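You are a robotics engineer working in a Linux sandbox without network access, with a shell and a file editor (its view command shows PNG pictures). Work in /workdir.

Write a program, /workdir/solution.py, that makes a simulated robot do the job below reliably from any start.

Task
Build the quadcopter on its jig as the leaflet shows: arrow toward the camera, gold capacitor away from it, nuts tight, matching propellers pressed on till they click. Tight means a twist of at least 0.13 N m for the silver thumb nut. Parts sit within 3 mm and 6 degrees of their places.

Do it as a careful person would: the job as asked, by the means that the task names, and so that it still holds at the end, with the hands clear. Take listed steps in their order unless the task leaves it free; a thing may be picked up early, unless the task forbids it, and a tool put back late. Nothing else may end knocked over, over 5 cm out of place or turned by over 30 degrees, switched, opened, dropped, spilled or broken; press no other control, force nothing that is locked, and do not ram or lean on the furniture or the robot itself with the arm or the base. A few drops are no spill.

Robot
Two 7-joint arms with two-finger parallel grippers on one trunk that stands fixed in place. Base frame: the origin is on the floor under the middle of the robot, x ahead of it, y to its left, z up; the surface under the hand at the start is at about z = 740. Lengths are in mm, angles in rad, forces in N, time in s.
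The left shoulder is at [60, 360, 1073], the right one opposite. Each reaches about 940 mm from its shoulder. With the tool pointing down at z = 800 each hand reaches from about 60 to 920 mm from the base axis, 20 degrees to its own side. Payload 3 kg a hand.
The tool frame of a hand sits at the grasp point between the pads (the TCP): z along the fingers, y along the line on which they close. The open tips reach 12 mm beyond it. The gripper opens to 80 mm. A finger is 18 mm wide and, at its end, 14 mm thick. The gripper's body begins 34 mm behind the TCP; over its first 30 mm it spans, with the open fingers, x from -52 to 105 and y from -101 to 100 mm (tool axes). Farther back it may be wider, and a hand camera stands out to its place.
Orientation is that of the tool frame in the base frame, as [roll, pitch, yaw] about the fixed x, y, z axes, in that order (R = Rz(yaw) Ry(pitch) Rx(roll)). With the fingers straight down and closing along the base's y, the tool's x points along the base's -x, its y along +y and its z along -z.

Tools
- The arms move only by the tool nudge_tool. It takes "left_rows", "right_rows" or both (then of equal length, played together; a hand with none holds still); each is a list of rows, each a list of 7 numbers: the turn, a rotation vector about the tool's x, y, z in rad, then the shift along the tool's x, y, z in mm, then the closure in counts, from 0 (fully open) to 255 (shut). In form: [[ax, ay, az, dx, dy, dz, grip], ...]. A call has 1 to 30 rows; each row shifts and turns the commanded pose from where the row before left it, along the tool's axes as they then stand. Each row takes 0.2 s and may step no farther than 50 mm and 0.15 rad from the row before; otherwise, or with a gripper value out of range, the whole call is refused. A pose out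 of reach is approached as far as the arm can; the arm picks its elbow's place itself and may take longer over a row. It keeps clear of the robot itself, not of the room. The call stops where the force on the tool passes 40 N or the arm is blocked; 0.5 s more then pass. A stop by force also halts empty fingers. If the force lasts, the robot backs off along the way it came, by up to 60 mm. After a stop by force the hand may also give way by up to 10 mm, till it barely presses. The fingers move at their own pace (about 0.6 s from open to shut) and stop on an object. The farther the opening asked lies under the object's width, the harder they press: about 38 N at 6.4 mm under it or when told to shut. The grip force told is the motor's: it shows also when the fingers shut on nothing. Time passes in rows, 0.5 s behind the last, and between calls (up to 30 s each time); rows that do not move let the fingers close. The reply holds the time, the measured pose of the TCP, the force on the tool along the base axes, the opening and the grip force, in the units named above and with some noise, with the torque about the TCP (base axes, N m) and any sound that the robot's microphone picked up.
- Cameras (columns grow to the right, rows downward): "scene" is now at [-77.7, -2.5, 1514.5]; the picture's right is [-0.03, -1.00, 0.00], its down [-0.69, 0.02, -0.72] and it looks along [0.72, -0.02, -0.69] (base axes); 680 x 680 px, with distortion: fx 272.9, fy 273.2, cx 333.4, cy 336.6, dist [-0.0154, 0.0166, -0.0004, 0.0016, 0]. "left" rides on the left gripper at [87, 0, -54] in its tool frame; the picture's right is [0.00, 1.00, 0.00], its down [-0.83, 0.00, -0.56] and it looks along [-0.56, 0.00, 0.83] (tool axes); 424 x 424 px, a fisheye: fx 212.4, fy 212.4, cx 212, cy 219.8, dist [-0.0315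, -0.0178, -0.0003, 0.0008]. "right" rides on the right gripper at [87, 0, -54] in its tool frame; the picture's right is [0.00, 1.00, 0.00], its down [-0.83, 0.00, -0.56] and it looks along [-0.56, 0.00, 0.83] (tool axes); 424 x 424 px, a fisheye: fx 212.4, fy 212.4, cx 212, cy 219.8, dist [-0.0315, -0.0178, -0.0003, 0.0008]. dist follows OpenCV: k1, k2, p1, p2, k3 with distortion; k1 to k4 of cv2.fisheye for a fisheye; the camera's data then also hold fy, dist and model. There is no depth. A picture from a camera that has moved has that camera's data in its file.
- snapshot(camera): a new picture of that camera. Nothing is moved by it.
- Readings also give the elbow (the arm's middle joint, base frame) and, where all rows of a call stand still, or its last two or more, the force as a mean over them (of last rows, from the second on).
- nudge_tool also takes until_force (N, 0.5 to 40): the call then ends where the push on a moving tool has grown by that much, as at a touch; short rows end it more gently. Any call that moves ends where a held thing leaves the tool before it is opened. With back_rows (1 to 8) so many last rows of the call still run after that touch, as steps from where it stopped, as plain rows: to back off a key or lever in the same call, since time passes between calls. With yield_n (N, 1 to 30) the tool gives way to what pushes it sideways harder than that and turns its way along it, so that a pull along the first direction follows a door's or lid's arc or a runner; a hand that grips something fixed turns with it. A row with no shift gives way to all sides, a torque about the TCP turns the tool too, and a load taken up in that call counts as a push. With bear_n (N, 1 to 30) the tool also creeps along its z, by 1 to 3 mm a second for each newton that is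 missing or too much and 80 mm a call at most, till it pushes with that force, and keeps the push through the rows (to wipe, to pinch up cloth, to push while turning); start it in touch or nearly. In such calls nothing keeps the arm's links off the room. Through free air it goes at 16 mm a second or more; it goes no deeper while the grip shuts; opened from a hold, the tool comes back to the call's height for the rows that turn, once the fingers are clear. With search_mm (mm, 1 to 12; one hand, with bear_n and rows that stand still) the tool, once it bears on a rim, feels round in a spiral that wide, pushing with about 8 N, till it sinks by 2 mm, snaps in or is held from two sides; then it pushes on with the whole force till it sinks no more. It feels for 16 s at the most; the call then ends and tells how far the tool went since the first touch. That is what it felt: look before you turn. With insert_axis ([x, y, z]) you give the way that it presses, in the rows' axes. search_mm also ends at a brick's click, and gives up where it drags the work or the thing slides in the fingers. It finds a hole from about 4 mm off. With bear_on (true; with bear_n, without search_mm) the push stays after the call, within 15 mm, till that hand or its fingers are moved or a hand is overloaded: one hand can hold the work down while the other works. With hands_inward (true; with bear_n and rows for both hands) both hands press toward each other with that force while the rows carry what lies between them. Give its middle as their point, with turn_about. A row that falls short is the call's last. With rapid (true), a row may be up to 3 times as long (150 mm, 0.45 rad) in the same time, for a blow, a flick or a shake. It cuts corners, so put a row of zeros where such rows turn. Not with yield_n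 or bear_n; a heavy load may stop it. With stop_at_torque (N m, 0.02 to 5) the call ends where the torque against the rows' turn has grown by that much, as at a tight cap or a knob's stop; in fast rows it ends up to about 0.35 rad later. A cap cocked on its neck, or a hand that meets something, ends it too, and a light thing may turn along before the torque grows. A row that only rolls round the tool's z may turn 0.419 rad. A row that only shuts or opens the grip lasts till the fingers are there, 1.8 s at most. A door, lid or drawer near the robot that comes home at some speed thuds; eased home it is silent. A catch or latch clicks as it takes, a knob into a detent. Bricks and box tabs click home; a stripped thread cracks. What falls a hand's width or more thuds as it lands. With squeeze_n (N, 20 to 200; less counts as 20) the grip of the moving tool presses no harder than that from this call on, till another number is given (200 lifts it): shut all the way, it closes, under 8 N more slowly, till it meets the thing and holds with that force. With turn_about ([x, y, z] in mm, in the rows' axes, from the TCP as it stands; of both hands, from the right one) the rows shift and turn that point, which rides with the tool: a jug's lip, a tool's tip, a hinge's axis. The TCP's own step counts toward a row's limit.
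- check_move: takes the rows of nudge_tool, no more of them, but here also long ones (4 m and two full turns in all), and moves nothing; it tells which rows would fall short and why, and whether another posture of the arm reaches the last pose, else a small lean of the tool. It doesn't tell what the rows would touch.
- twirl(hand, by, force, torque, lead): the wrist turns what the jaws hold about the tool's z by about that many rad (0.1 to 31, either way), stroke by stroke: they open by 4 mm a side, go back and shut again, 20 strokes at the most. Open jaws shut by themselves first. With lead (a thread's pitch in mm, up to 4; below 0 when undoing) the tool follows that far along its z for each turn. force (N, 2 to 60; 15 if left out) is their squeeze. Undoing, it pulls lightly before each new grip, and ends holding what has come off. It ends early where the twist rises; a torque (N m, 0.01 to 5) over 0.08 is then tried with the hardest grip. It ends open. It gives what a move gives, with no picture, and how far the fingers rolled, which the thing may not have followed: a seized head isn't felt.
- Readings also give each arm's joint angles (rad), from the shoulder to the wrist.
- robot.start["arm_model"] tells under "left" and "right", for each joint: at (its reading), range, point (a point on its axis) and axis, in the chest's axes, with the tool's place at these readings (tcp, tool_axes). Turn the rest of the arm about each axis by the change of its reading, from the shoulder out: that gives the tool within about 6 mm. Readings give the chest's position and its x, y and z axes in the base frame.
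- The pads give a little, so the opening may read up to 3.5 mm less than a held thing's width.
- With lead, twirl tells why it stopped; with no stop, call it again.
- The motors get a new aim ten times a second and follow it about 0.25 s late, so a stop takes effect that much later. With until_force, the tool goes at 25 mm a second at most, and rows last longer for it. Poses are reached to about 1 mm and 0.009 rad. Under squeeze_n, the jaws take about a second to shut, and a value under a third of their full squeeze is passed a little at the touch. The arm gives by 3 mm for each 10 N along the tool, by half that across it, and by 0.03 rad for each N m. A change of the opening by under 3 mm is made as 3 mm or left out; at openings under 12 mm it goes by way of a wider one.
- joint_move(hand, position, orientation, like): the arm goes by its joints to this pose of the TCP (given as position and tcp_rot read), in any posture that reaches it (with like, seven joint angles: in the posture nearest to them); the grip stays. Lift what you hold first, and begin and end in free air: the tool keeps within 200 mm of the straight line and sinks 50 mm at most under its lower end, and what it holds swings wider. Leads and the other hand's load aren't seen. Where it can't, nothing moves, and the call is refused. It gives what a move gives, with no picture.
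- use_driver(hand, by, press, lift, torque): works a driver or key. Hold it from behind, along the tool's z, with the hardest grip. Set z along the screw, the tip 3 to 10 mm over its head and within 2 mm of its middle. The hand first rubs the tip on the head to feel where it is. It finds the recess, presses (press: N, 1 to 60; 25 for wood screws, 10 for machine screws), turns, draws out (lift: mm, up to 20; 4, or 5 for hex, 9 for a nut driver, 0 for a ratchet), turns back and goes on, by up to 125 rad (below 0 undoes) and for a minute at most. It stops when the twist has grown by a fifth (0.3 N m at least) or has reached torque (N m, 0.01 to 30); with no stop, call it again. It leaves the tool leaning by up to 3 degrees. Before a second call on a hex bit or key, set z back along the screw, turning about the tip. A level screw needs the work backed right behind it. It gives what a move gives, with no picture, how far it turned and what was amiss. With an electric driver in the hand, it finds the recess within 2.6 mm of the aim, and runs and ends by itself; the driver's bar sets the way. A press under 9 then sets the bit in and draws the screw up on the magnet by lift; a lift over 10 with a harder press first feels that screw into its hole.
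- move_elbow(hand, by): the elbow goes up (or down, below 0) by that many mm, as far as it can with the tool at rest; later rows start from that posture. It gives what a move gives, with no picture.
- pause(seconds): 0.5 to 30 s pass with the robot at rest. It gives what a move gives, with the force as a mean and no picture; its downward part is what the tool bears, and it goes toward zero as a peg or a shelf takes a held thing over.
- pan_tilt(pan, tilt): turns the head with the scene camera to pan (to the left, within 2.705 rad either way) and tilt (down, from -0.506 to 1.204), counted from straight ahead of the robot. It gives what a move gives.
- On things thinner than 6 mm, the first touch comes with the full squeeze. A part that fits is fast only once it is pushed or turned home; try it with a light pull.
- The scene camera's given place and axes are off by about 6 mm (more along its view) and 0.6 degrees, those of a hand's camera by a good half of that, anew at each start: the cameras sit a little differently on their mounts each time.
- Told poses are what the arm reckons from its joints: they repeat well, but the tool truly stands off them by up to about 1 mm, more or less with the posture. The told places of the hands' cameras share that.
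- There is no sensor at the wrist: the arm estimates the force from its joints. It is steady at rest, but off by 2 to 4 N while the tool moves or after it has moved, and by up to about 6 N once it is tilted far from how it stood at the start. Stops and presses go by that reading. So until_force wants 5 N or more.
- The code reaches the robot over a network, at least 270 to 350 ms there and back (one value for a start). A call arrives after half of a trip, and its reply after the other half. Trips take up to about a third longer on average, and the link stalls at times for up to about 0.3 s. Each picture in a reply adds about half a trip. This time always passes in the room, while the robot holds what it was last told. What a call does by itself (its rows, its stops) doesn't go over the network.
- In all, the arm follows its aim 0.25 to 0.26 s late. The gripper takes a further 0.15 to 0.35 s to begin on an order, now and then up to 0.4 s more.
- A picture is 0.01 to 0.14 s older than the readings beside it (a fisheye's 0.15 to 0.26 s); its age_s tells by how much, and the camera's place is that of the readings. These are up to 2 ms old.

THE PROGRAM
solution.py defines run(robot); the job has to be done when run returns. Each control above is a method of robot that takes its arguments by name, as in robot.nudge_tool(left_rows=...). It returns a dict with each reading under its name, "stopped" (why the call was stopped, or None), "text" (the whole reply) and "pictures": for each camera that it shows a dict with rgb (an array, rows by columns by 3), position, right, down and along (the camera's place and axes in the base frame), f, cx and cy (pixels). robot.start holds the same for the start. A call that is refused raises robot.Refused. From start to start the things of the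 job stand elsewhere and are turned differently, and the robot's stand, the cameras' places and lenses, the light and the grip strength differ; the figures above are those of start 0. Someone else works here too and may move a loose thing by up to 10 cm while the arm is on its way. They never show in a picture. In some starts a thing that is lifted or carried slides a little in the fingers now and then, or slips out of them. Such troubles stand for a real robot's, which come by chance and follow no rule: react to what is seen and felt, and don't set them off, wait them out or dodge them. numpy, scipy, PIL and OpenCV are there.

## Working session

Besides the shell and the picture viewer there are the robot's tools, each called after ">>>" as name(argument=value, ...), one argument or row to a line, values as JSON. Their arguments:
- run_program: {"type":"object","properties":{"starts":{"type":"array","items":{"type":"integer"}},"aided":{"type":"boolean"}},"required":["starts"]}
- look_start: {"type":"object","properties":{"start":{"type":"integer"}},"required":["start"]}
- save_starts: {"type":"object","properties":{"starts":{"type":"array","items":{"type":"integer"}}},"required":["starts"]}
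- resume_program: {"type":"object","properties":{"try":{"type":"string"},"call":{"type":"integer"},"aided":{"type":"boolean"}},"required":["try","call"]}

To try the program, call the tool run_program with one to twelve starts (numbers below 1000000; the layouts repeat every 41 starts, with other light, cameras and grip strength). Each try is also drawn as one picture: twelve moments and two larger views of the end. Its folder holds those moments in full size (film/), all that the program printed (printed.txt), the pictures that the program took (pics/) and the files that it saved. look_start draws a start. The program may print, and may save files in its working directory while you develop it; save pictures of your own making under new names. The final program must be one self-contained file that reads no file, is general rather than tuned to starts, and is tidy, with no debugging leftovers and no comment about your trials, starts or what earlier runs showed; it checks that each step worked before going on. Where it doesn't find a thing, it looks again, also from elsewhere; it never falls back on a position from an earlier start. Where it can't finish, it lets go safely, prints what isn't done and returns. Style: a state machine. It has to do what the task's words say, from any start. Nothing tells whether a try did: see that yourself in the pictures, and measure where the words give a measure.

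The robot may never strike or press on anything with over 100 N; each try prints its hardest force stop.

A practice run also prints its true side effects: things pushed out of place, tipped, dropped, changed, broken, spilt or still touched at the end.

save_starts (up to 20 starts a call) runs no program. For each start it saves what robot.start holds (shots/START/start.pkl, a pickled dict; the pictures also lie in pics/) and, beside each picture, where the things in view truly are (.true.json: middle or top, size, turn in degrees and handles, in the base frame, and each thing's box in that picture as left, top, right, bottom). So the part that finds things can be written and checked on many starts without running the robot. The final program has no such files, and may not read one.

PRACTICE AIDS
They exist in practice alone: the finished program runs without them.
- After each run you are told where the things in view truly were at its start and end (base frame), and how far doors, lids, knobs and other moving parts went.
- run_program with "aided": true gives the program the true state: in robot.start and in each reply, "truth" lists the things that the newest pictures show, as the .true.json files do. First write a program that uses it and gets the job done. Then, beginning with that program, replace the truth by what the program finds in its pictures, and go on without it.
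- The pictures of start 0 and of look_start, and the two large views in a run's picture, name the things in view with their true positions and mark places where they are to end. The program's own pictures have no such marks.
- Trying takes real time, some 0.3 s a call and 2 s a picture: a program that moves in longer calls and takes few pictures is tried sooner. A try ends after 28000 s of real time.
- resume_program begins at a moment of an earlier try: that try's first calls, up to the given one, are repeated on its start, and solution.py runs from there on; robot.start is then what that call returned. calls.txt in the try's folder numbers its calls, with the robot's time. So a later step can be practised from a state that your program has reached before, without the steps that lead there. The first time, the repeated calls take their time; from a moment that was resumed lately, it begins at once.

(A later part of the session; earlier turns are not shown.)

```bash
cd /workdir && cat src/c_vision.py
```

```text
# ---------------------------------------------------------------- seeing

STUFFS = list(LOOKS)
UNKNOWN = len(STUFFS)
LOOK_TABLE = np.array([*LOOKS.values(), LOOKS["vague"]])
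UPWARD = 0.25       # silver mirrors its surroundings, and shows its own colour only where it faces up this much
AGREED = 0.45       # the share of a shape's edges that have to be found
# The turns that leave a part upright, on its side in eight directions, or upside down.
ATTITUDES = ([(0, 0, 0)] + [np.pi / 2 * np.array([np.cos(way), np.sin(way), 0]) for way in np.arange(8) * np.pi / 4]
             + [(np.pi, 0, 0)])
MOUNT = pose((86.6, 0, -53.4), Rotation.from_matrix([[0, -0.8268, -0.5625], [1, 0, 0], [0, -0.5625, 0.8268]])
             .as_matrix())


def tint(rgb):
    """Brightness and two hues of colours that are scaled to the gripper's white."""
    red, green, blue = np.moveaxis(np.maximum(rgb, 0), -1, 0)
    total = red + green + blue + 0.25
    return np.stack([np.log(total / 3.25), (red - green) / total, ((red + green) / 2 - blue) / total], -1)


def misfit(tints, stuff):
    """How unlike the stuffs (by number) these tints are, in squared spreads."""
    looks = LOOK_TABLE[stuff]
    return (((tints - looks[..., :3]) / looks[..., [3, 4, 4]]) ** 2).sum(-1)


class View:
    """One picture of a hand's fisheye, with where the hand stood and what is accounted for in it."""

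    def __init__(self, picture, gap, mount):
        axes = np.array([picture[name] for name in ("right", "down", "along")], float).T
        self.tool = pose(picture["position"], Rotation.from_matrix(axes).as_matrix()) @ inv(MOUNT)
        self.camera = self.tool @ mount
        self.hand = (self.tool, hand_solids(round(gap, 1)))
        self.focal = np.array([picture["f"], picture["fy"]], float)
        self.centre = np.array([picture["cx"], picture["cy"]], float)
        self.bend = np.append(np.array(picture["dist"], float)[::-1], 1.0)
        rgb = np.asarray(picture["rgb"], np.float32)
        body = self.pixels([(20, y, -46) for y in range(-30, 31, 2)], MOUNT).round().astype(int)
        self.rgb = rgb / np.median(cv2.blur(rgb, (5, 5))[body[:, 1], body[:, 0]], axis=0)
        self.tints = tint(cv2.GaussianBlur(self.rgb, (0, 0), 0.8))
        self.matches = {}
        self.size = rgb.shape[1::-1]
        grid = np.stack(np.meshgrid(*(np.arange(0.5, size, 2) for size in self.size)), -1)
        self.fan = self.rays(grid) @ self.camera[:3, :3]
        self.depth = self._enlarged(np.where(self.inside(grid, 3), np.inf, 0))
        self.known = np.maximum(self.match("table"), self.match("wood"))
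        self.explain([self.hand])

    def _enlarged(self, image):
        return cv2.resize(image.astype(np.float32), self.size, interpolation=cv2.INTER_NEAREST)

    def explain(self, scene):
        """Note what the scene's things hide (depth) and which colours they account for (known)."""
        rays = self.fan.reshape(-1, 3) @ self.camera[:3, :3].T
        depth, stuff = (self._enlarged(found.reshape(self.fan.shape[:2])) for found in self.cast(rays, scene))
        self.depth = np.minimum(self.depth, depth)
        for number in np.unique(stuff[stuff != UNKNOWN]).astype(int):
            region = cv2.dilate((stuff == number).astype(np.uint8), np.ones((5, 5)))
            self.known = np.maximum(self.known, region * self.match(STUFFS[number]))

    def cells(self, points):
        """The rows and columns of the pixels that show these points."""
        pixels = np.clip(self.pixels(points) + 0.5, 0, np.array(self.size) - 1).astype(int)
        return pixels[..., 1], pixels[..., 0]

    def shows(self, point, within=450):
        return self.depth[self.cells(point)] > 0 and length(point - self.camera[:3, 3]) < within

    def pixels(self, points, camera=None):
        local = apply(inv(self.camera if camera is None else camera), points)
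        off = length(local[..., :2]) + 1e-9
        angle = np.arctan2(off, local[..., 2])
        bent = angle * np.polyval(self.bend, np.minimum(angle, 1.5) ** 2)
        return self.centre + self.focal * local[..., :2] * (bent / off)[..., None]

    def rays(self, pixels):
        plane = (pixels - self.centre) / self.focal
        bent = length(plane) + 1e-9
        angle = bent
        for _ in range(8):
            angle = bent / np.polyval(self.bend, np.minimum(angle, 1.5) ** 2)
        local = np.concatenate([plane * (np.sin(angle) / bent)[..., None], np.cos(angle)[..., None]], -1)
        return local @ self.camera[:3, :3].T

    def point(self, pixels, height):
        """Where the pixels' rays reach that height."""
        eye, rays = self.camera[:3, 3], self.rays(np.asarray(pixels, float))
        return eye + rays * ((height - eye[2]) / np.minimum(rays[..., 2], -0.05))[..., None]

    def inside(self, pixels, margin=0):
        return ((length((pixels - self.centre) / self.focal) < 1 - margin / self.focal[0])
                & (pixels > margin).all(-1) & (pixels < np.array(self.size) - 1 - margin).all(-1))

    def colours(self, pixels):
        grid = np.asarray(pixels, np.float32).reshape(len(pixels), -1, 2)
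        found = cv2.remap(self.rgb, grid[..., 0], grid[..., 1], cv2.INTER_CUBIC)
        return found.reshape(*pixels.shape[:-1], 3)

    def match(self, stuff):
        """How well each pixel fits a stuff, from 0 to 1."""
        if stuff not in self.matches:
            self.matches[stuff] = 1 / (1 + (misfit(self.tints, STUFFS.index(stuff)) / 9) ** 2)
        return self.matches[stuff]

    def cast(self, rays, scene):
        """Depth and stuff of what each ray meets first among the scene's (pose, solids)."""
        depth, stuff = np.full(len(rays), np.inf), np.full(len(rays), UNKNOWN)
        for place, solids in scene:
            eye, local = apply(inv(place), self.camera[:3, 3]), rays @ place[:3, :3]
            for solid in solids:
                far = solid.entry(eye, local)
                nearer = far < depth
                depth[nearer], stuff[nearer] = far[nearer], STUFFS.index(solid.stuff)
                if solid.stuff == "silver":
                    upward = solid.normals_at(eye + local[nearer] * far[nearer, None]) @ place[2, :3]
                    stuff[np.flatnonzero(nearer)[upward < UPWARD]] = STUFFS.index("vague")
        return depth, stuff


class Edges:
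    """The visible edges of a shape in a view, and where the picture really shows them."""

    def __init__(self, view, place, solids, others, reach):
        self.view = view
        self._sample(place, solids)
        self._keep_visible(place, [(place, solids)] + others, reach)
        self.expected = len(self.points)
        self.weights = np.zeros(0)
        if self.expected:
            self._measure(reach)

    def _sample(self, place, solids):
        eye = apply(inv(place), self.view.camera[:3, 3])
        corners = np.vstack([solid.corners for solid in solids])
        pixels = self.view.pixels(apply(place, corners))
        first, starts, ends, shares = 0, [], [], []
        for solid in solids:
            for chain in solid.outlines(eye):
                chain = chain + first
                run = np.append(0, np.cumsum(length(np.diff(pixels[chain], axis=0)) + 1e-6))
                marks = np.arange(1.0, run[-1], 2.0)
                link = np.searchsorted(run, marks) - 1
                share = (marks - run[link]) / (run[link + 1] - run[link])
                clear = solid.smooth | (np.minimum(marks - run[link], run[link + 1] - marks) > 1.5)
                starts.append(chain[link][clear])
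                ends.append(chain[link + 1][clear])
                shares.append(share[clear])
            first += len(solid.corners)
        self.starts, self.ends, self.shares = (np.concatenate(part) for part in (starts, ends, shares))
        along = corners[self.ends] - corners[self.starts]
        self.points = corners[self.starts] + self.shares[:, None] * along
        self.pixels = self.view.pixels(apply(place, self.points))
        way = self.view.pixels(apply(place, self.points + 0.01 * along)) - self.pixels
        self.normals = way[:, ::-1] * (1, -1) / (length(way)[:, None] + 1e-12)
        self.sides = np.zeros((len(way), 2), int)

    def _keep(self, mask):
        for name in ("starts", "ends", "shares", "points", "pixels", "normals", "sides"):
            setattr(self, name, getattr(self, name)[mask])

    def _keep_visible(self, place, scene, reach):
        self._keep(self.view.inside(self.pixels, reach + 4))
        beside = np.array([-2.2, -0.4, 0, 0.4, 2.2])[:, None, None]
        rays = self.view.rays(self.pixels + beside * self.normals).reshape(-1, 3)
        depth, stuff = (found.reshape(5, -1) for found in self.view.cast(rays, scene))
        in_front = depth[2] > length(apply(place, self.points) - self.view.camera[:3, 3]) - 0.4
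        self.sides = stuff[[1, 3]].T
        self._keep(in_front & (stuff[0] == stuff[1]) & (stuff[3] == stuff[4]) & (stuff[1] != stuff[3])
                   & (stuff != STUFFS.index("vague")).all(0))

    def _measure(self, reach):
        across = np.arange(-reach - 3, reach + 3.1, 0.5)
        line = self.pixels[:, None] + across[:, None] * self.normals[:, None]
        way = self.normals[:, None, ::-1] * (1, -1)
        profile = sum(self.view.colours(line + shift * way) for shift in (-1, 0, 1)) / 3
        before, after = profile[:, :-8], profile[:, 8:]
        change = after - before
        slope = ((profile[:, 5:-3] - profile[:, 3:-5] + 0.5 * (profile[:, 6:-2] - profile[:, 2:-6]))
                 * change).sum(-1) / (length(change) + 1e-6)
        tints = tint(before), tint(after)
        cost, swapped = (sum(np.minimum(misfit(tints[i], self.sides[:, [order[i]]]), 30) for i in (0, 1))
                         for order in ((0, 1), (1, 0)))
        peak = (slope >= np.roll(slope, 1, 1)) & (slope > np.roll(slope, -1, 1)) & (slope > 0.04)
        peak[:, [0, 1, -2, -1]] = False
        score = ((peak & (cost < 16) & (cost < swapped - 1)) * np.sqrt(np.abs(slope))
                 * np.exp(-cost / 16 - (across[4:-4] / reach) ** 2 / 2))
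        rows, best = np.arange(len(score)), np.clip(score.argmax(1), 2, score.shape[1] - 3)
        low, top, high = (slope[rows, best + shift] for shift in (-1, 0, 1))
        offset = across[4:-4][best] + 0.25 * (low - high) / np.minimum(low - 2 * top + high, -1e-6)
        found = score[rows, best] > 0
        self.pixels = self.pixels + offset[:, None] * self.normals
        self.weights = np.minimum(top / 0.25, 1.0)[found]
        self._keep(found)

    def errors(self, place, camera=None):
        """How far, in pixels, the shape's edges lie from the measured ones."""
        return ((self.view.pixels(apply(place, self.points), camera) - self.pixels) * self.normals).sum(1)


def solve(errors, edges, values, spreads, reach):
    """Robust least squares of the edges' errors; the values are drawn toward zero within their spreads."""
    weights = np.concatenate([edge.weights for edge in edges])
    tolerance = max(reach / 2.5, 0.8)
    now = errors(values)
    slopes = np.column_stack([(errors(values + delta) - now) / 1e-3 for delta in np.diag(spreads * 1e-3)])
    change = np.zeros(len(values))
    for _ in range(8):
        trust = weights / (1 + ((now + slopes @ change) / tolerance) ** 2) ** 2
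        normal = slopes.T @ (trust[:, None] * slopes) + np.eye(len(values))
        change = -np.linalg.solve(normal, slopes.T @ (trust * now) + values / spreads)
    agreed = (np.abs(now + slopes @ change) < 1).sum() / max(sum(edge.expected for edge in edges), 20)
    return values + spreads * change, agreed


def refine(views, place, solids, others, spreads, axes=None, reaches=(6, 4, 2.5, 2)):
    """The pose near place at which the shape's edges fit the views, and the share of them that do.
    The spreads tell how far it may shift along the axes (or else its own) and turn about them."""
    axes = place if axes is None else axes

    def moved(change):
        return axes @ step(change) @ inv(axes) @ place

    values, spreads = np.zeros(6), np.array(spreads, float)
    for reach in reaches:
        edges = [Edges(view, moved(values), solids, [view.hand] + others, reach) for view in views]
        values, agreed = solve(lambda now: np.concatenate([edge.errors(moved(now)) for edge in edges]),
                               edges, values, spreads, reach)
    return step(step_of(moved(values))), agreed


def evidence(views, kind, places):
    """For each pose: by how much a part there would account better for the views, over how much of them,
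    and over how much if nothing hid it."""
    points, normals, stuffs = kind.skin
    turns = places[:, :3, :3].transpose(0, 2, 1)
    points, normals = points @ turns + places[:, None, :3, 3], normals @ turns
    names, layers = np.unique(stuffs, return_inverse=True)
    plain = (stuffs != "silver") | (normals[..., 2] > UPWARD)
    sums = np.zeros((3, len(places)))
    for view in views:
        sight = points - view.camera[:3, 3]
        far = np.sqrt(np.einsum("...i,...i", sight, sight))
        facing = np.maximum(-np.einsum("...i,...i", normals, sight) / far, 0)
        area = plain * facing / np.maximum(far.mean(1, keepdims=True), 80) ** 2
        rows, columns = view.cells(points)
        seen = area * (view.depth[rows, columns] > far - 3)
        gain = np.array([view.match(name) for name in names])[layers, rows, columns] - view.known[rows, columns]
        sums += [(seen * gain).sum(1), seen.sum(1), area.sum(1)]
    return sums


def likeness(views, kind, place):
    """How well the views show the part at this place, from -1 to 1 (None: it is mostly out of sight)."""
    sums = np.array([evidence([view], kind, place[None])[:, 0] for view in views]).reshape(-1, 3)
    gain, seen, _ = sums[sums[:, 1] > 0.5 * sums[:, 2]].sum(0)
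    return gain / seen if seen else None


def climb(views, kind, places, floor, sway=0.0):
    """The best pose that is bred from these, in finer and finer steps; its tilt may change if there is a sway."""
    rng, places = np.random.default_rng(0), np.array(places)
    freedom = np.array([sway > 0, sway > 0, 1]) * min(2.5 / kind.size, 0.03)
    for spread in np.geomspace(8, 0.6, 9):
        heights = places[:, 2, :3] @ kind.skin[0].T
        places[:, 2, 3] = np.maximum(np.minimum(places[:, 2, 3], floor + 105 - heights.max(1)), floor - heights.min(1))
        best = places[np.argsort(-evidence(views, kind, places)[0])[:12]]
        places = np.repeat(best, 160 // len(best), 0)
        steps = rng.normal(size=(len(places), 6)) * spread * rng.uniform(0.2, 1.2, (len(places), 1))
        middles = places[:, :3, :3] @ kind.middle + places[:, :3, 3] + steps[:, :3]
        places[:, :3, :3] = Rotation.from_rotvec(steps[:, 3:] * freedom).as_matrix() @ places[:, :3, :3]
        places[:, :3, 3] = middles - places[:, :3, :3] @ kind.middle
        places = np.concatenate([best, places])
    return best[0]


def stands_alone(views, kind, place):
    """Whether what lies round the part is accounted for, so that it isn't just a piece of something larger."""
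    angles = np.linspace(0, 2 * np.pi, 40)
    ring = apply(place, kind.middle) + (kind.size + 6) * np.column_stack([np.cos(angles), np.sin(angles), 0 * angles])
    known = np.concatenate([view.known[view.cells(ring)][view.depth[view.cells(ring)] > 100] for view in views])
    return known.sum() > 0.5 * len(known)


def pinpoint(views, kind, places, others, table, sway=0.0):
    """The pose near these that fits the views best, and the share of its edges that agree (0: it isn't there)."""
    place = climb(views, kind, places, table - 1, sway)
    if (likeness(views, kind, place) or 0) < 0.15 or not stands_alone(views, kind, place):
        return place, 0
    spreads = [3, 3, 3, sway / 3 + 1e-5, sway / 3 + 1e-5, 0.1]
    fits = [refine(views, place, kind.solids, others, spreads, pose(apply(place, kind.middle)))]
    if kind.period > np.pi:
        # Its front and its back may look much alike.
        place = fits[0][0] @ flat(0, 0, 0, np.pi)
        fits.append(refine(views, place, kind.solids, others, spreads, pose(apply(place, kind.middle))))
    return max(fits, key=lambda fit: fit[1] + (likeness(views, kind, fit[0]) or 0))


def patches(view, kind, table):
    """Roughly where the patches of a kind's colour lie that nothing accounts for."""
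    mask = (view.match(kind.mark) - view.known > 0.4) & (view.depth > 0)
    _, _, stats, middles = cv2.connectedComponentsWithStats(mask.astype(np.uint8))
    for middle, area in zip(middles[1:], stats[1:, cv2.CC_STAT_AREA]):
        point = view.point(middle, table + 20)
        scale = view.focal[0] / length(point - view.camera[:3, 3])
        around = tuple(slice(max(int(at - 70 * scale), 0), int(at + 70 * scale) + 1) for at in middle[::-1])
        if view.shows(point) and 0.15 < area / scale ** 2 / kind.mark_area < 4 and view.known[around].mean() > 0.4:
            yield point


def guesses(kind, eye, point, table, attitude, sway):
    """Poses of a part that has a patch of its colour on the ray through this point, within sway of the attitude."""
    rng, count = np.random.default_rng(0), 700
    turns = (Rotation.from_rotvec(rng.normal(size=(count, 3)) * sway) * Rotation.from_rotvec(attitude)
             * Rotation.from_rotvec(rng.uniform(0, 2 * np.pi, (count, 1)) * (0, 0, 1)))
    anchors = turns.apply(rng.choice([solid.middle for solid in kind.solids if solid.stuff == kind.mark], count))
    places = np.tile(np.eye(4), (count, 1, 1))
    places[:, :3, :3] = turns.as_matrix()
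    lowest = (places[:, 2, :3] @ kind.skin[0].T).min(1)
    levels = table + BOLT_TOP * rng.uniform(size=count) ** 2 + anchors[:, 2] - lowest
    places[:, :3, 3] = eye + (point - eye) * ((levels - eye[2]) / (point[2] - eye[2]))[:, None] - anchors
    return places


def discover(views, kind, others, table, tumbled=False):
    """The parts of a kind that the views show beside the others: upright ones, or in any attitude."""
    attitudes = [((0, 0, 0), 0.0)] + [(attitude, kind.sway) for attitude in ATTITUDES if tumbled]
    found, tried = [], []
    for view in views:
        for point in list(patches(view, kind, table)):
            if view.known[view.cells(point)] > 0.5 or any(length(point - other) < 8 for other in tried):
                continue
            tried.append(point)
            showing, best = [one for one in views if one.shows(point)], (None, AGREED + 0.17 * kind.plain)
            for attitude, sway in attitudes:
                fit = pinpoint(showing, kind, guesses(kind, view.camera[:3, 3], point, table, attitude, sway),
                               others, table, sway)
                if fit[1] > max(best[1], AGREED + 0.08 * (sway > 0)):
                    best = fit[0], fit[1] + 0.04
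            if best[0] is not None:
                found.append(Thing(kind, kind.way_up(best[0])))
                others = others + [found[-1].shape]
                for one in views:
                    one.explain(others[-1:])
    return found


def calibrate(views, jig):
    """How the camera sits on the hand, and where the jig stands, from views of the jig and the fingers."""
    seen = []
    for view in views:
        rough = climb([view], JIG, [jig], jig[2, 3] - 8)
        place, agreed = refine([view], rough, JIG.solids, [], [6, 6, 6, 0.03, 0.03, 0.05], reaches=(9, 6, 4, 2.5))
        if agreed > AGREED:
            seen.append(Edges(view, place, JIG.solids, [view.hand], 2))
    if len(seen) < 4:
        return None
    values = np.zeros(10 + 3 * len(seen))
    spreads = np.array([4] * 3 + [0.01] * 3 + [10, 10, 1, 0.1] + [0.3] * 3 * len(seen))
    fingers = []

    def errors(now):
        mount, place = MOUNT @ step(now[:6]), jig @ flat(*now[6:10])
        return np.concatenate(
            [edge.errors(place, pose(shift) @ edge.view.tool @ mount)
             for edge, shift in zip(seen, now[10:].reshape(-1, 3))]
            + [edge.errors(np.eye(4), mount) for edge in fingers])

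    for reach in (40, 15, 5, 5, 3, 2):
        values, agreed = solve(errors, seen + fingers, values, spreads, reach)
        for view in views:
            view.camera = view.tool @ MOUNT @ step(values[:6])
        if reach <= 5:
            fingers = [Edges(edge.view, *edge.view.hand, [], reach) for edge in seen[:3]]
    return (MOUNT @ step(values[:6]), jig @ flat(*values[6:10])) if agreed > AGREED else None


class Ground:
    """A map of the table's plane: where it is bare, where wood lies and where the leaflet stands."""

    CELL = 5.0

    def __init__(self, height):
        cells = np.meshgrid(np.arange(450, 1200, self.CELL), np.arange(-700, 700, self.CELL), [height], indexing="ij")
        self.points = np.stack(cells, -1)[:, :, 0]
        self.shares = {stuff: np.zeros(self.points.shape[:2]) for stuff in ("table", "wood", "paper")}
        self.range = np.full(self.points.shape[:2], 520.0)

    def add(self, view):
        """Take over the cells that this view shows about as closely as any before."""
        cells, far = view.cells(self.points), length(self.points - view.camera[:3, 3])
        clear = cv2.erode(np.isinf(view.depth).astype(np.uint8), np.ones((5, 5))) > 0
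        better = clear[cells] & (far < self.range + 30)
        self.range[better] = far[better]
        for stuff, share in self.shares.items():
            share[better] = view.match(stuff)[cells][better]

    def _areas(self, stuff, gaps, least):
        mask = cv2.morphologyEx((self.shares[stuff] > 0.5).astype(np.uint8), cv2.MORPH_CLOSE, np.ones((gaps, gaps)))
        return cv2.morphologyEx(mask, cv2.MORPH_OPEN, np.ones((least, least))) > 0

    def cells(self, points):
        cells = np.round((points - self.points[0, 0])[:, :2] / self.CELL).astype(int)
        return tuple(np.clip(cells, 0, np.array(self.range.shape) - 1).T)

    def bare(self, points):
        """How far the table is bare round each cell, and free of these points."""
        mask = self._areas("table", 3, 3).astype(np.uint8)
        mask[self.cells(points)] = 0
        return cv2.distanceTransform(mask, cv2.DIST_L2, 5) * self.CELL

    def wood(self):
        """Points just under the top of the tray and of the rack's board."""
        return self.points[self._areas("wood", 3, 3)] + (0, 0, TRAY_TOP - 2.5)

    def leaflet(self, behind):
        """Points on the face of the leaflet, which leans back."""
        paper = self._areas("paper", 5, 9) & (self.points[..., 0] > behind)
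        foot = self.points[paper & (paper.cumsum(0) == 1)]
        return (foot[:, None] + np.arange(0, 300, 8)[:, None] * (0.25, 0, 1)).reshape(-1, 3)
```

```bash
cd /workdir && cat src/d_hand.py src/e_plan.py
```

```text
# ---------------------------------------------------------------- moving

ARM_LENGTH, WRIST_BACK, WRIST_OUT = 719.0, 207.0, 88.0
TWIST_RANGE = np.radians([-203, 105])
PLAY = np.array([0.55] * 3 + [0.005] * 3)       # how far the tool may rest from its commanded pose
SHUT, OPEN = 0.0, 80.0


def tool_pose(position, heading, lean=0.0):
    """Fingers down and the camera looking along heading; lean swings the finger tips that way."""
    return flat(*position, heading) @ spin((0, np.pi - lean, 0))


def looking_at(target, heading, lean, distance):
    """The tool's pose from which its camera has the target in view, clear of the fingers."""
    sight = np.array([-np.sin(0.42), 0, np.cos(0.42)])
    return tool_pose(target, heading, lean) @ pose(-distance * sight - MOUNT[:3, 3])


def heading_of(tool):
    return float(np.arctan2(-tool[0, 1], tool[1, 1]))


class Dropped(Exception):
    """The part has slipped out of the fingers."""


class Hand:
    """One arm with its gripper and camera."""

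    def __init__(self, robot, side):
        self.robot, self.side = robot, side
        self.sign = 1 if side == "left" else -1
        self.shoulder = np.add(robot.start["chest position"], robot.start["arm_model"][side]["point"][0])
        self.home = list(robot.start[f"{side}_joint angles"])
        self.mount = MOUNT
        self.opening = OPEN
        self.load = 0           # the width of what it holds
        self.heard = ""
        self.aim = np.eye(4)
        self._read(robot.start)
        self.aim = self.tool

    def _read(self, reply):
        turn = Rotation.from_euler("xyz", reply[f"{self.side}_tcp_rot"]).as_matrix()
        self.tool = pose(reply[f"{self.side}_position"], turn)
        self.gap, self.joints = reply[f"{self.side}_finger_gap"], reply[f"{self.side}_joint angles"]
        self.force = np.array(reply[f"{self.side}_force"])
        self.heard += reply.get("heard") or ""
        self.aim = self.tool @ step(np.clip(step_of(inv(self.tool) @ self.aim), -PLAY, PLAY))
        return reply

    def _shoulder_from(self, tools):
        return np.einsum("...ji,...j->i...", tools[..., :3, :3], self.shoulder - tools[..., :3, 3])

    def twist(self, tools):
        """The last joint's angle with the tool at these poses."""
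        x, y, _ = self._shoulder_from(tools)
        middle = TWIST_RANGE.mean()
        return wrap(np.arctan2(self.sign * y, x) - middle) + middle

    def spare_reach(self, tools):
        """How many mm the arm could still stretch at these poses (below 0: it doesn't get there)."""
        x, y, z = self._shoulder_from(tools)
        allowed = (np.abs(self.twist(tools) - TWIST_RANGE.mean()) < np.ptp(TWIST_RANGE) / 2)
        allowed &= self.sign * tools[..., 1, 3] > -280
        return np.where(allowed, ARM_LENGTH - np.hypot(np.hypot(x, y) - WRIST_OUT, z + WRIST_BACK), -1)

    def _parts(self, tool):
        """A pose as position, heading and tilt, with the heading counted the way the wrist can turn."""
        x, y, _ = tool[:3, 3] - self.shoulder
        about = np.arctan2(y, x) + self.sign * self.twist(tool)
        heading = about + wrap(heading_of(tool) - about)
        return np.concatenate([tool[:3, 3], [heading], step_of(inv(tool_pose((0, 0, 0), heading)) @ tool)[3:]])

    def _play(self, poses, **options):
        """Send the rows that lead through these poses; tells whether nothing held the tool up."""
        grip = round(255 * (1 - self.opening / OPEN))
        for first in range(0, len(poses), 30):
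            chain = [self.aim] + poses[first:first + 30]
            rows = [[*map(float, np.roll(step_of(inv(a) @ b), 3)), grip] for a, b in zip(chain, chain[1:])]
            self.aim = chain[-1]
            reply = self._read(self.robot.nudge_tool(**{f"{self.side}_rows": rows}, **options))
            if self.load and (self.gap < self.load - 6 or "left the tool" in (reply["stopped"] or "")):
                raise Dropped
            if reply["stopped"] or self.off(chain[-1]) > 10:
                return False
        return True

    def move(self, *goals, pace=40.0, **options):
        """Go straight from goal to goal, at most pace mm a row."""
        poses, start = [], self._parts(self.aim)
        for goal in goals:
            end = self._parts(goal)
            turn = abs(end[3] - start[3]) + length(end[4:] - start[4:])
            rows = int(max(length(end[:3] - start[:3]) / pace, turn / 0.125)) + 1
            poses += [tool_pose(part[:3], part[3]) @ spin(part[4:]) for part in np.linspace(start, end, rows + 1)[1:]]
            start = end
        return self._play(poses, **options)

    def stay(self, rows=1, **options):
        return self._play([self.aim] * rows, **options)

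    def off(self, goal):
        """How far the tool is from a pose, in units of its play."""
        return np.abs(step_of(inv(self.tool) @ goal) / PLAY).max()

    def settle(self, goal):
        """Take up what is left of the way to the goal; tells whether the tool is there."""
        for _ in range(3):
            if self.off(goal) < 1.15:
                break
            self.move(goal)
        return self.off(goal) < 8

    def travel(self, goal, height, pace=40.0):
        """Go up to that height, across on the robot's side of the work, and down to the goal."""
        def over(tool, radius=np.inf):
            out = tool[:2, 3] - self.shoulder[:2]
            spot = self.shoulder[:2] + out * min(1, radius / length(out))
            return pose((*spot, max(height, tool[2, 3])), tool[:3, :3])

        way = [over(self.aim), over(goal), goal]
        if abs(self._parts(goal)[3] - self._parts(self.aim)[3]) > 0.3 or length((goal - self.aim)[:2, 3]) > 120:
            way[1:1] = [over(self.aim, 730), over(goal, 730)]
        return self.move(*way, pace=pace) and self.settle(goal)

    def unwind(self):
        """Put the elbow back over the shoulder if it has wandered far; the tool has to be well clear of everything."""
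        if abs(self.joints[2]) > 1:
            turn = Rotation.from_matrix(self.tool[:3, :3]).as_euler("xyz")
            with suppress(self.robot.Refused):
                self._read(self.robot.joint_move(hand=self.side, position=self.tool[:3, 3].tolist(),
                                                 orientation=turn.tolist(), like=self.home))

    def set_fingers(self, opening):
        self.opening, self.load = opening, 0
        return self.stay(2)

    def twirl(self, **options):
        """Tells how far the fingers rolled, and whether they met the torque asked for."""
        reply = self._read(self.robot.twirl(hand=self.side, **options))
        self.opening, self.load = self.gap, 0
        return reply["fingers rolled"], "torque asked" in (reply["stopped"] or "")

    def look(self):
        return View(self.robot.snapshot(camera=self.side)["pictures"][self.side], self.gap, self.mount)


# ---------------------------------------------------------------- choosing a grip

FINGER_ROOMS = {13.0: 0, 6.0: 2.5}      # how much wider than a part the fingers open, and at what cost
LEANS = (0, 4, -4, 8, -8, 12, -12, 16, -16, 21, -21, 26, -26, 31, -31, 36, -36, 40, -40, -45, -50, -55)


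@dataclass(eq=False)
class Grip:
    """A way to hold a kind of part."""
    tool: np.ndarray            # the tool's pose in the part's frame
    width: float
    opening: float
    cost: float


@dataclass(eq=False)
class Move:
    """A hand takes a part at one pose of its tool and lets go of it at another."""
    hand: Hand
    grip: Grip
    pick: np.ndarray
    put: np.ndarray
    cost: float
    aside: bool = False         # the part goes to a rest on the table, to be taken anew


@lru_cache(maxsize=None)
def grips(kind):
    found = []
    for hold in kind.holds:
        for heading, lean, room in itertools.product(hold.headings, LEANS, FINGER_ROOMS):
            angle = np.radians(lean)
            tips = (hold.along, 0, hold.depth + 9 * abs(np.sin(angle)) + 4 * np.cos(angle))
            cost = (hold.cost + FINGER_ROOMS[room] + abs(lean) / 6 + (lean / 20) ** 2
                    + abs(wrap(heading - hold.headings[0], 180)) / 15)
            tool = tool_pose(tips, np.radians(heading), angle) @ pose((0, 0, -8))
            found.append(Grip(tool, hold.width, hold.width + room, cost))
    return sorted(found, key=lambda grip: grip.cost)


@dataclass(eq=False)
class Surroundings:
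    """What a hand has to keep clear of."""
    points: np.ndarray
    table: float
    mishaps: list               # poses of the tool that didn't work out

    def near(self, point, lowest):
        close = (length(self.points[:, :2] - point[:2]) < 270) & (self.points[:, 2] > lowest - 12)
        return Surroundings(self.points[close], self.table, self.mishaps)

    def clearance(self, tool, narrow, wide):
        """How much room the hand has at this pose. All but the finger tips needs a margin on top."""
        local, least = apply(inv(tool), self.points), 30.0
        for solid in hand_hull(narrow, wide):
            near = local[((local - solid.middle) ** 2).sum(1) < (solid.radius + least) ** 2]
            room = solid.gap(near).min(initial=99)
            if solid.stuff != "pad":
                room = min(room, apply(tool, solid.corners)[:, 2].min() - self.table) - 2
            least = min(least, room)
        return least

    def misgiving(self, tool):
        return sum(10 * np.exp(-length(step_of(inv(tool) @ other) / ([8] * 3 + [0.4] * 3)) ** 2)
                   for other in self.mishaps)


class Station:
    """A place of a part, and how the hands can hold it there."""

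    def __init__(self, kind, place, surroundings, cost=0.0):
        self.cost, self.stances = cost, {}
        self.surroundings = surroundings.near(place[:3, 3], apply(place, kind.frame)[:, 2].min())
        tilt, options = tilt_of(place), [(0, place)]
        if tilt > 0.02:
            # The fingers need not match a fallen part exactly: they right it as they close, or the table does.
            if not kind.period:
                place = kind.like(place, flat(0, 0, 0, np.arctan2(place[1, 2], place[0, 2])) @ spin((0, tilt, 0)))
            options = [(20 * angle + lift, raised(righted(place, kind.middle, min(angle / tilt, 1)), lift))
                       for angle in (0, 0.2, 0.4) for lift in (0, 2.5, 5)]
        self.costs, self.places = map(np.array, zip(*[(extra, one @ turn) for extra, one in options
                                                      for turn in kind.turns()]))

    def stance(self, hand, grip):
        """The cost and the tool's pose of the best way for this hand to have this grip here (None: there is none)."""
        if (hand, grip) not in self.stances:
            self.stances[hand, grip] = self._best_stance(hand, grip)
        return self.stances[hand, grip]

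    def cheapest(self, choices):
        """The least that any of these hands and grips costs here."""
        least = np.inf
        for hand, grip in choices:
            stance = grip.cost < least and self.stance(hand, grip)
            least = min(least, grip.cost + stance[0]) if stance else least
        return least

    def _best_stance(self, hand, grip):
        tools = self.places @ grip.tool
        spare, twist = hand.spare_reach(tools), hand.twist(tools)
        lean, roll, down, height = tools[:, 2].T
        tips = height + 12 * down - 9 * np.abs(lean) - (grip.opening / 2 + 15.5) * np.abs(roll)
        cramped = np.maximum(np.maximum(twist - TWIST_RANGE[1] + 0.4, TWIST_RANGE[0] + 0.3 - twist), 0)
        costs = self.costs + 30 / np.maximum(spare, 1) + 0.35 * np.abs(twist) + 3 * cramped + 8 * np.abs(roll)
        possible = (spare > 2.5) & (down < -0.5) & (np.abs(roll) < 0.6) & (tips > self.surroundings.table + 0.3)
        best = None
        for number in sorted(np.flatnonzero(possible), key=costs.__getitem__):
            if best and costs[number] >= best[0]:
                break
            room = self.surroundings.clearance(tools[number], grip.width, grip.opening)
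            if room > 0.8:
                cost = costs[number] + max(0, 4 / room - 0.5) + self.surroundings.misgiving(tools[number])
                best = (cost, tools[number]) if not best or cost < best[0] else best
        return best


def link(start, end, choices, limit):
    """The cheapest move from one station to another that costs less than the limit."""
    best = None
    for hand, grip in choices:
        if grip.cost >= limit:
            break
        pick = start.stance(hand, grip)
        put = pick and grip.cost + pick[0] < limit and end.stance(hand, grip)
        if put and grip.cost + pick[0] + put[0] < limit:
            best = Move(hand, grip, pick[1], put[1], grip.cost + pick[0] + put[0])
            limit = best.cost
    return best


def plan(choices, source, seat, rests, straight):
    """The next move of a part: to its seat if it may go straight there, or to one of the rests (cheapest first)."""
    best = link(source, seat, choices, 60) if straight else None
    taking, fitting = source.cheapest(choices), seat.cheapest(choices)
    for rest in rests:
        limit = (best.cost if best else 90) - rest.cost
        if limit < taking + fitting + 3:
            break
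        first = link(source, rest, choices, limit - fitting)
        second = first and link(seat, rest, choices, limit - first.cost)
        if second:
            best = Move(first.hand, first.grip, first.pick, first.put, first.cost + second.cost + rest.cost, True)
    return best
```

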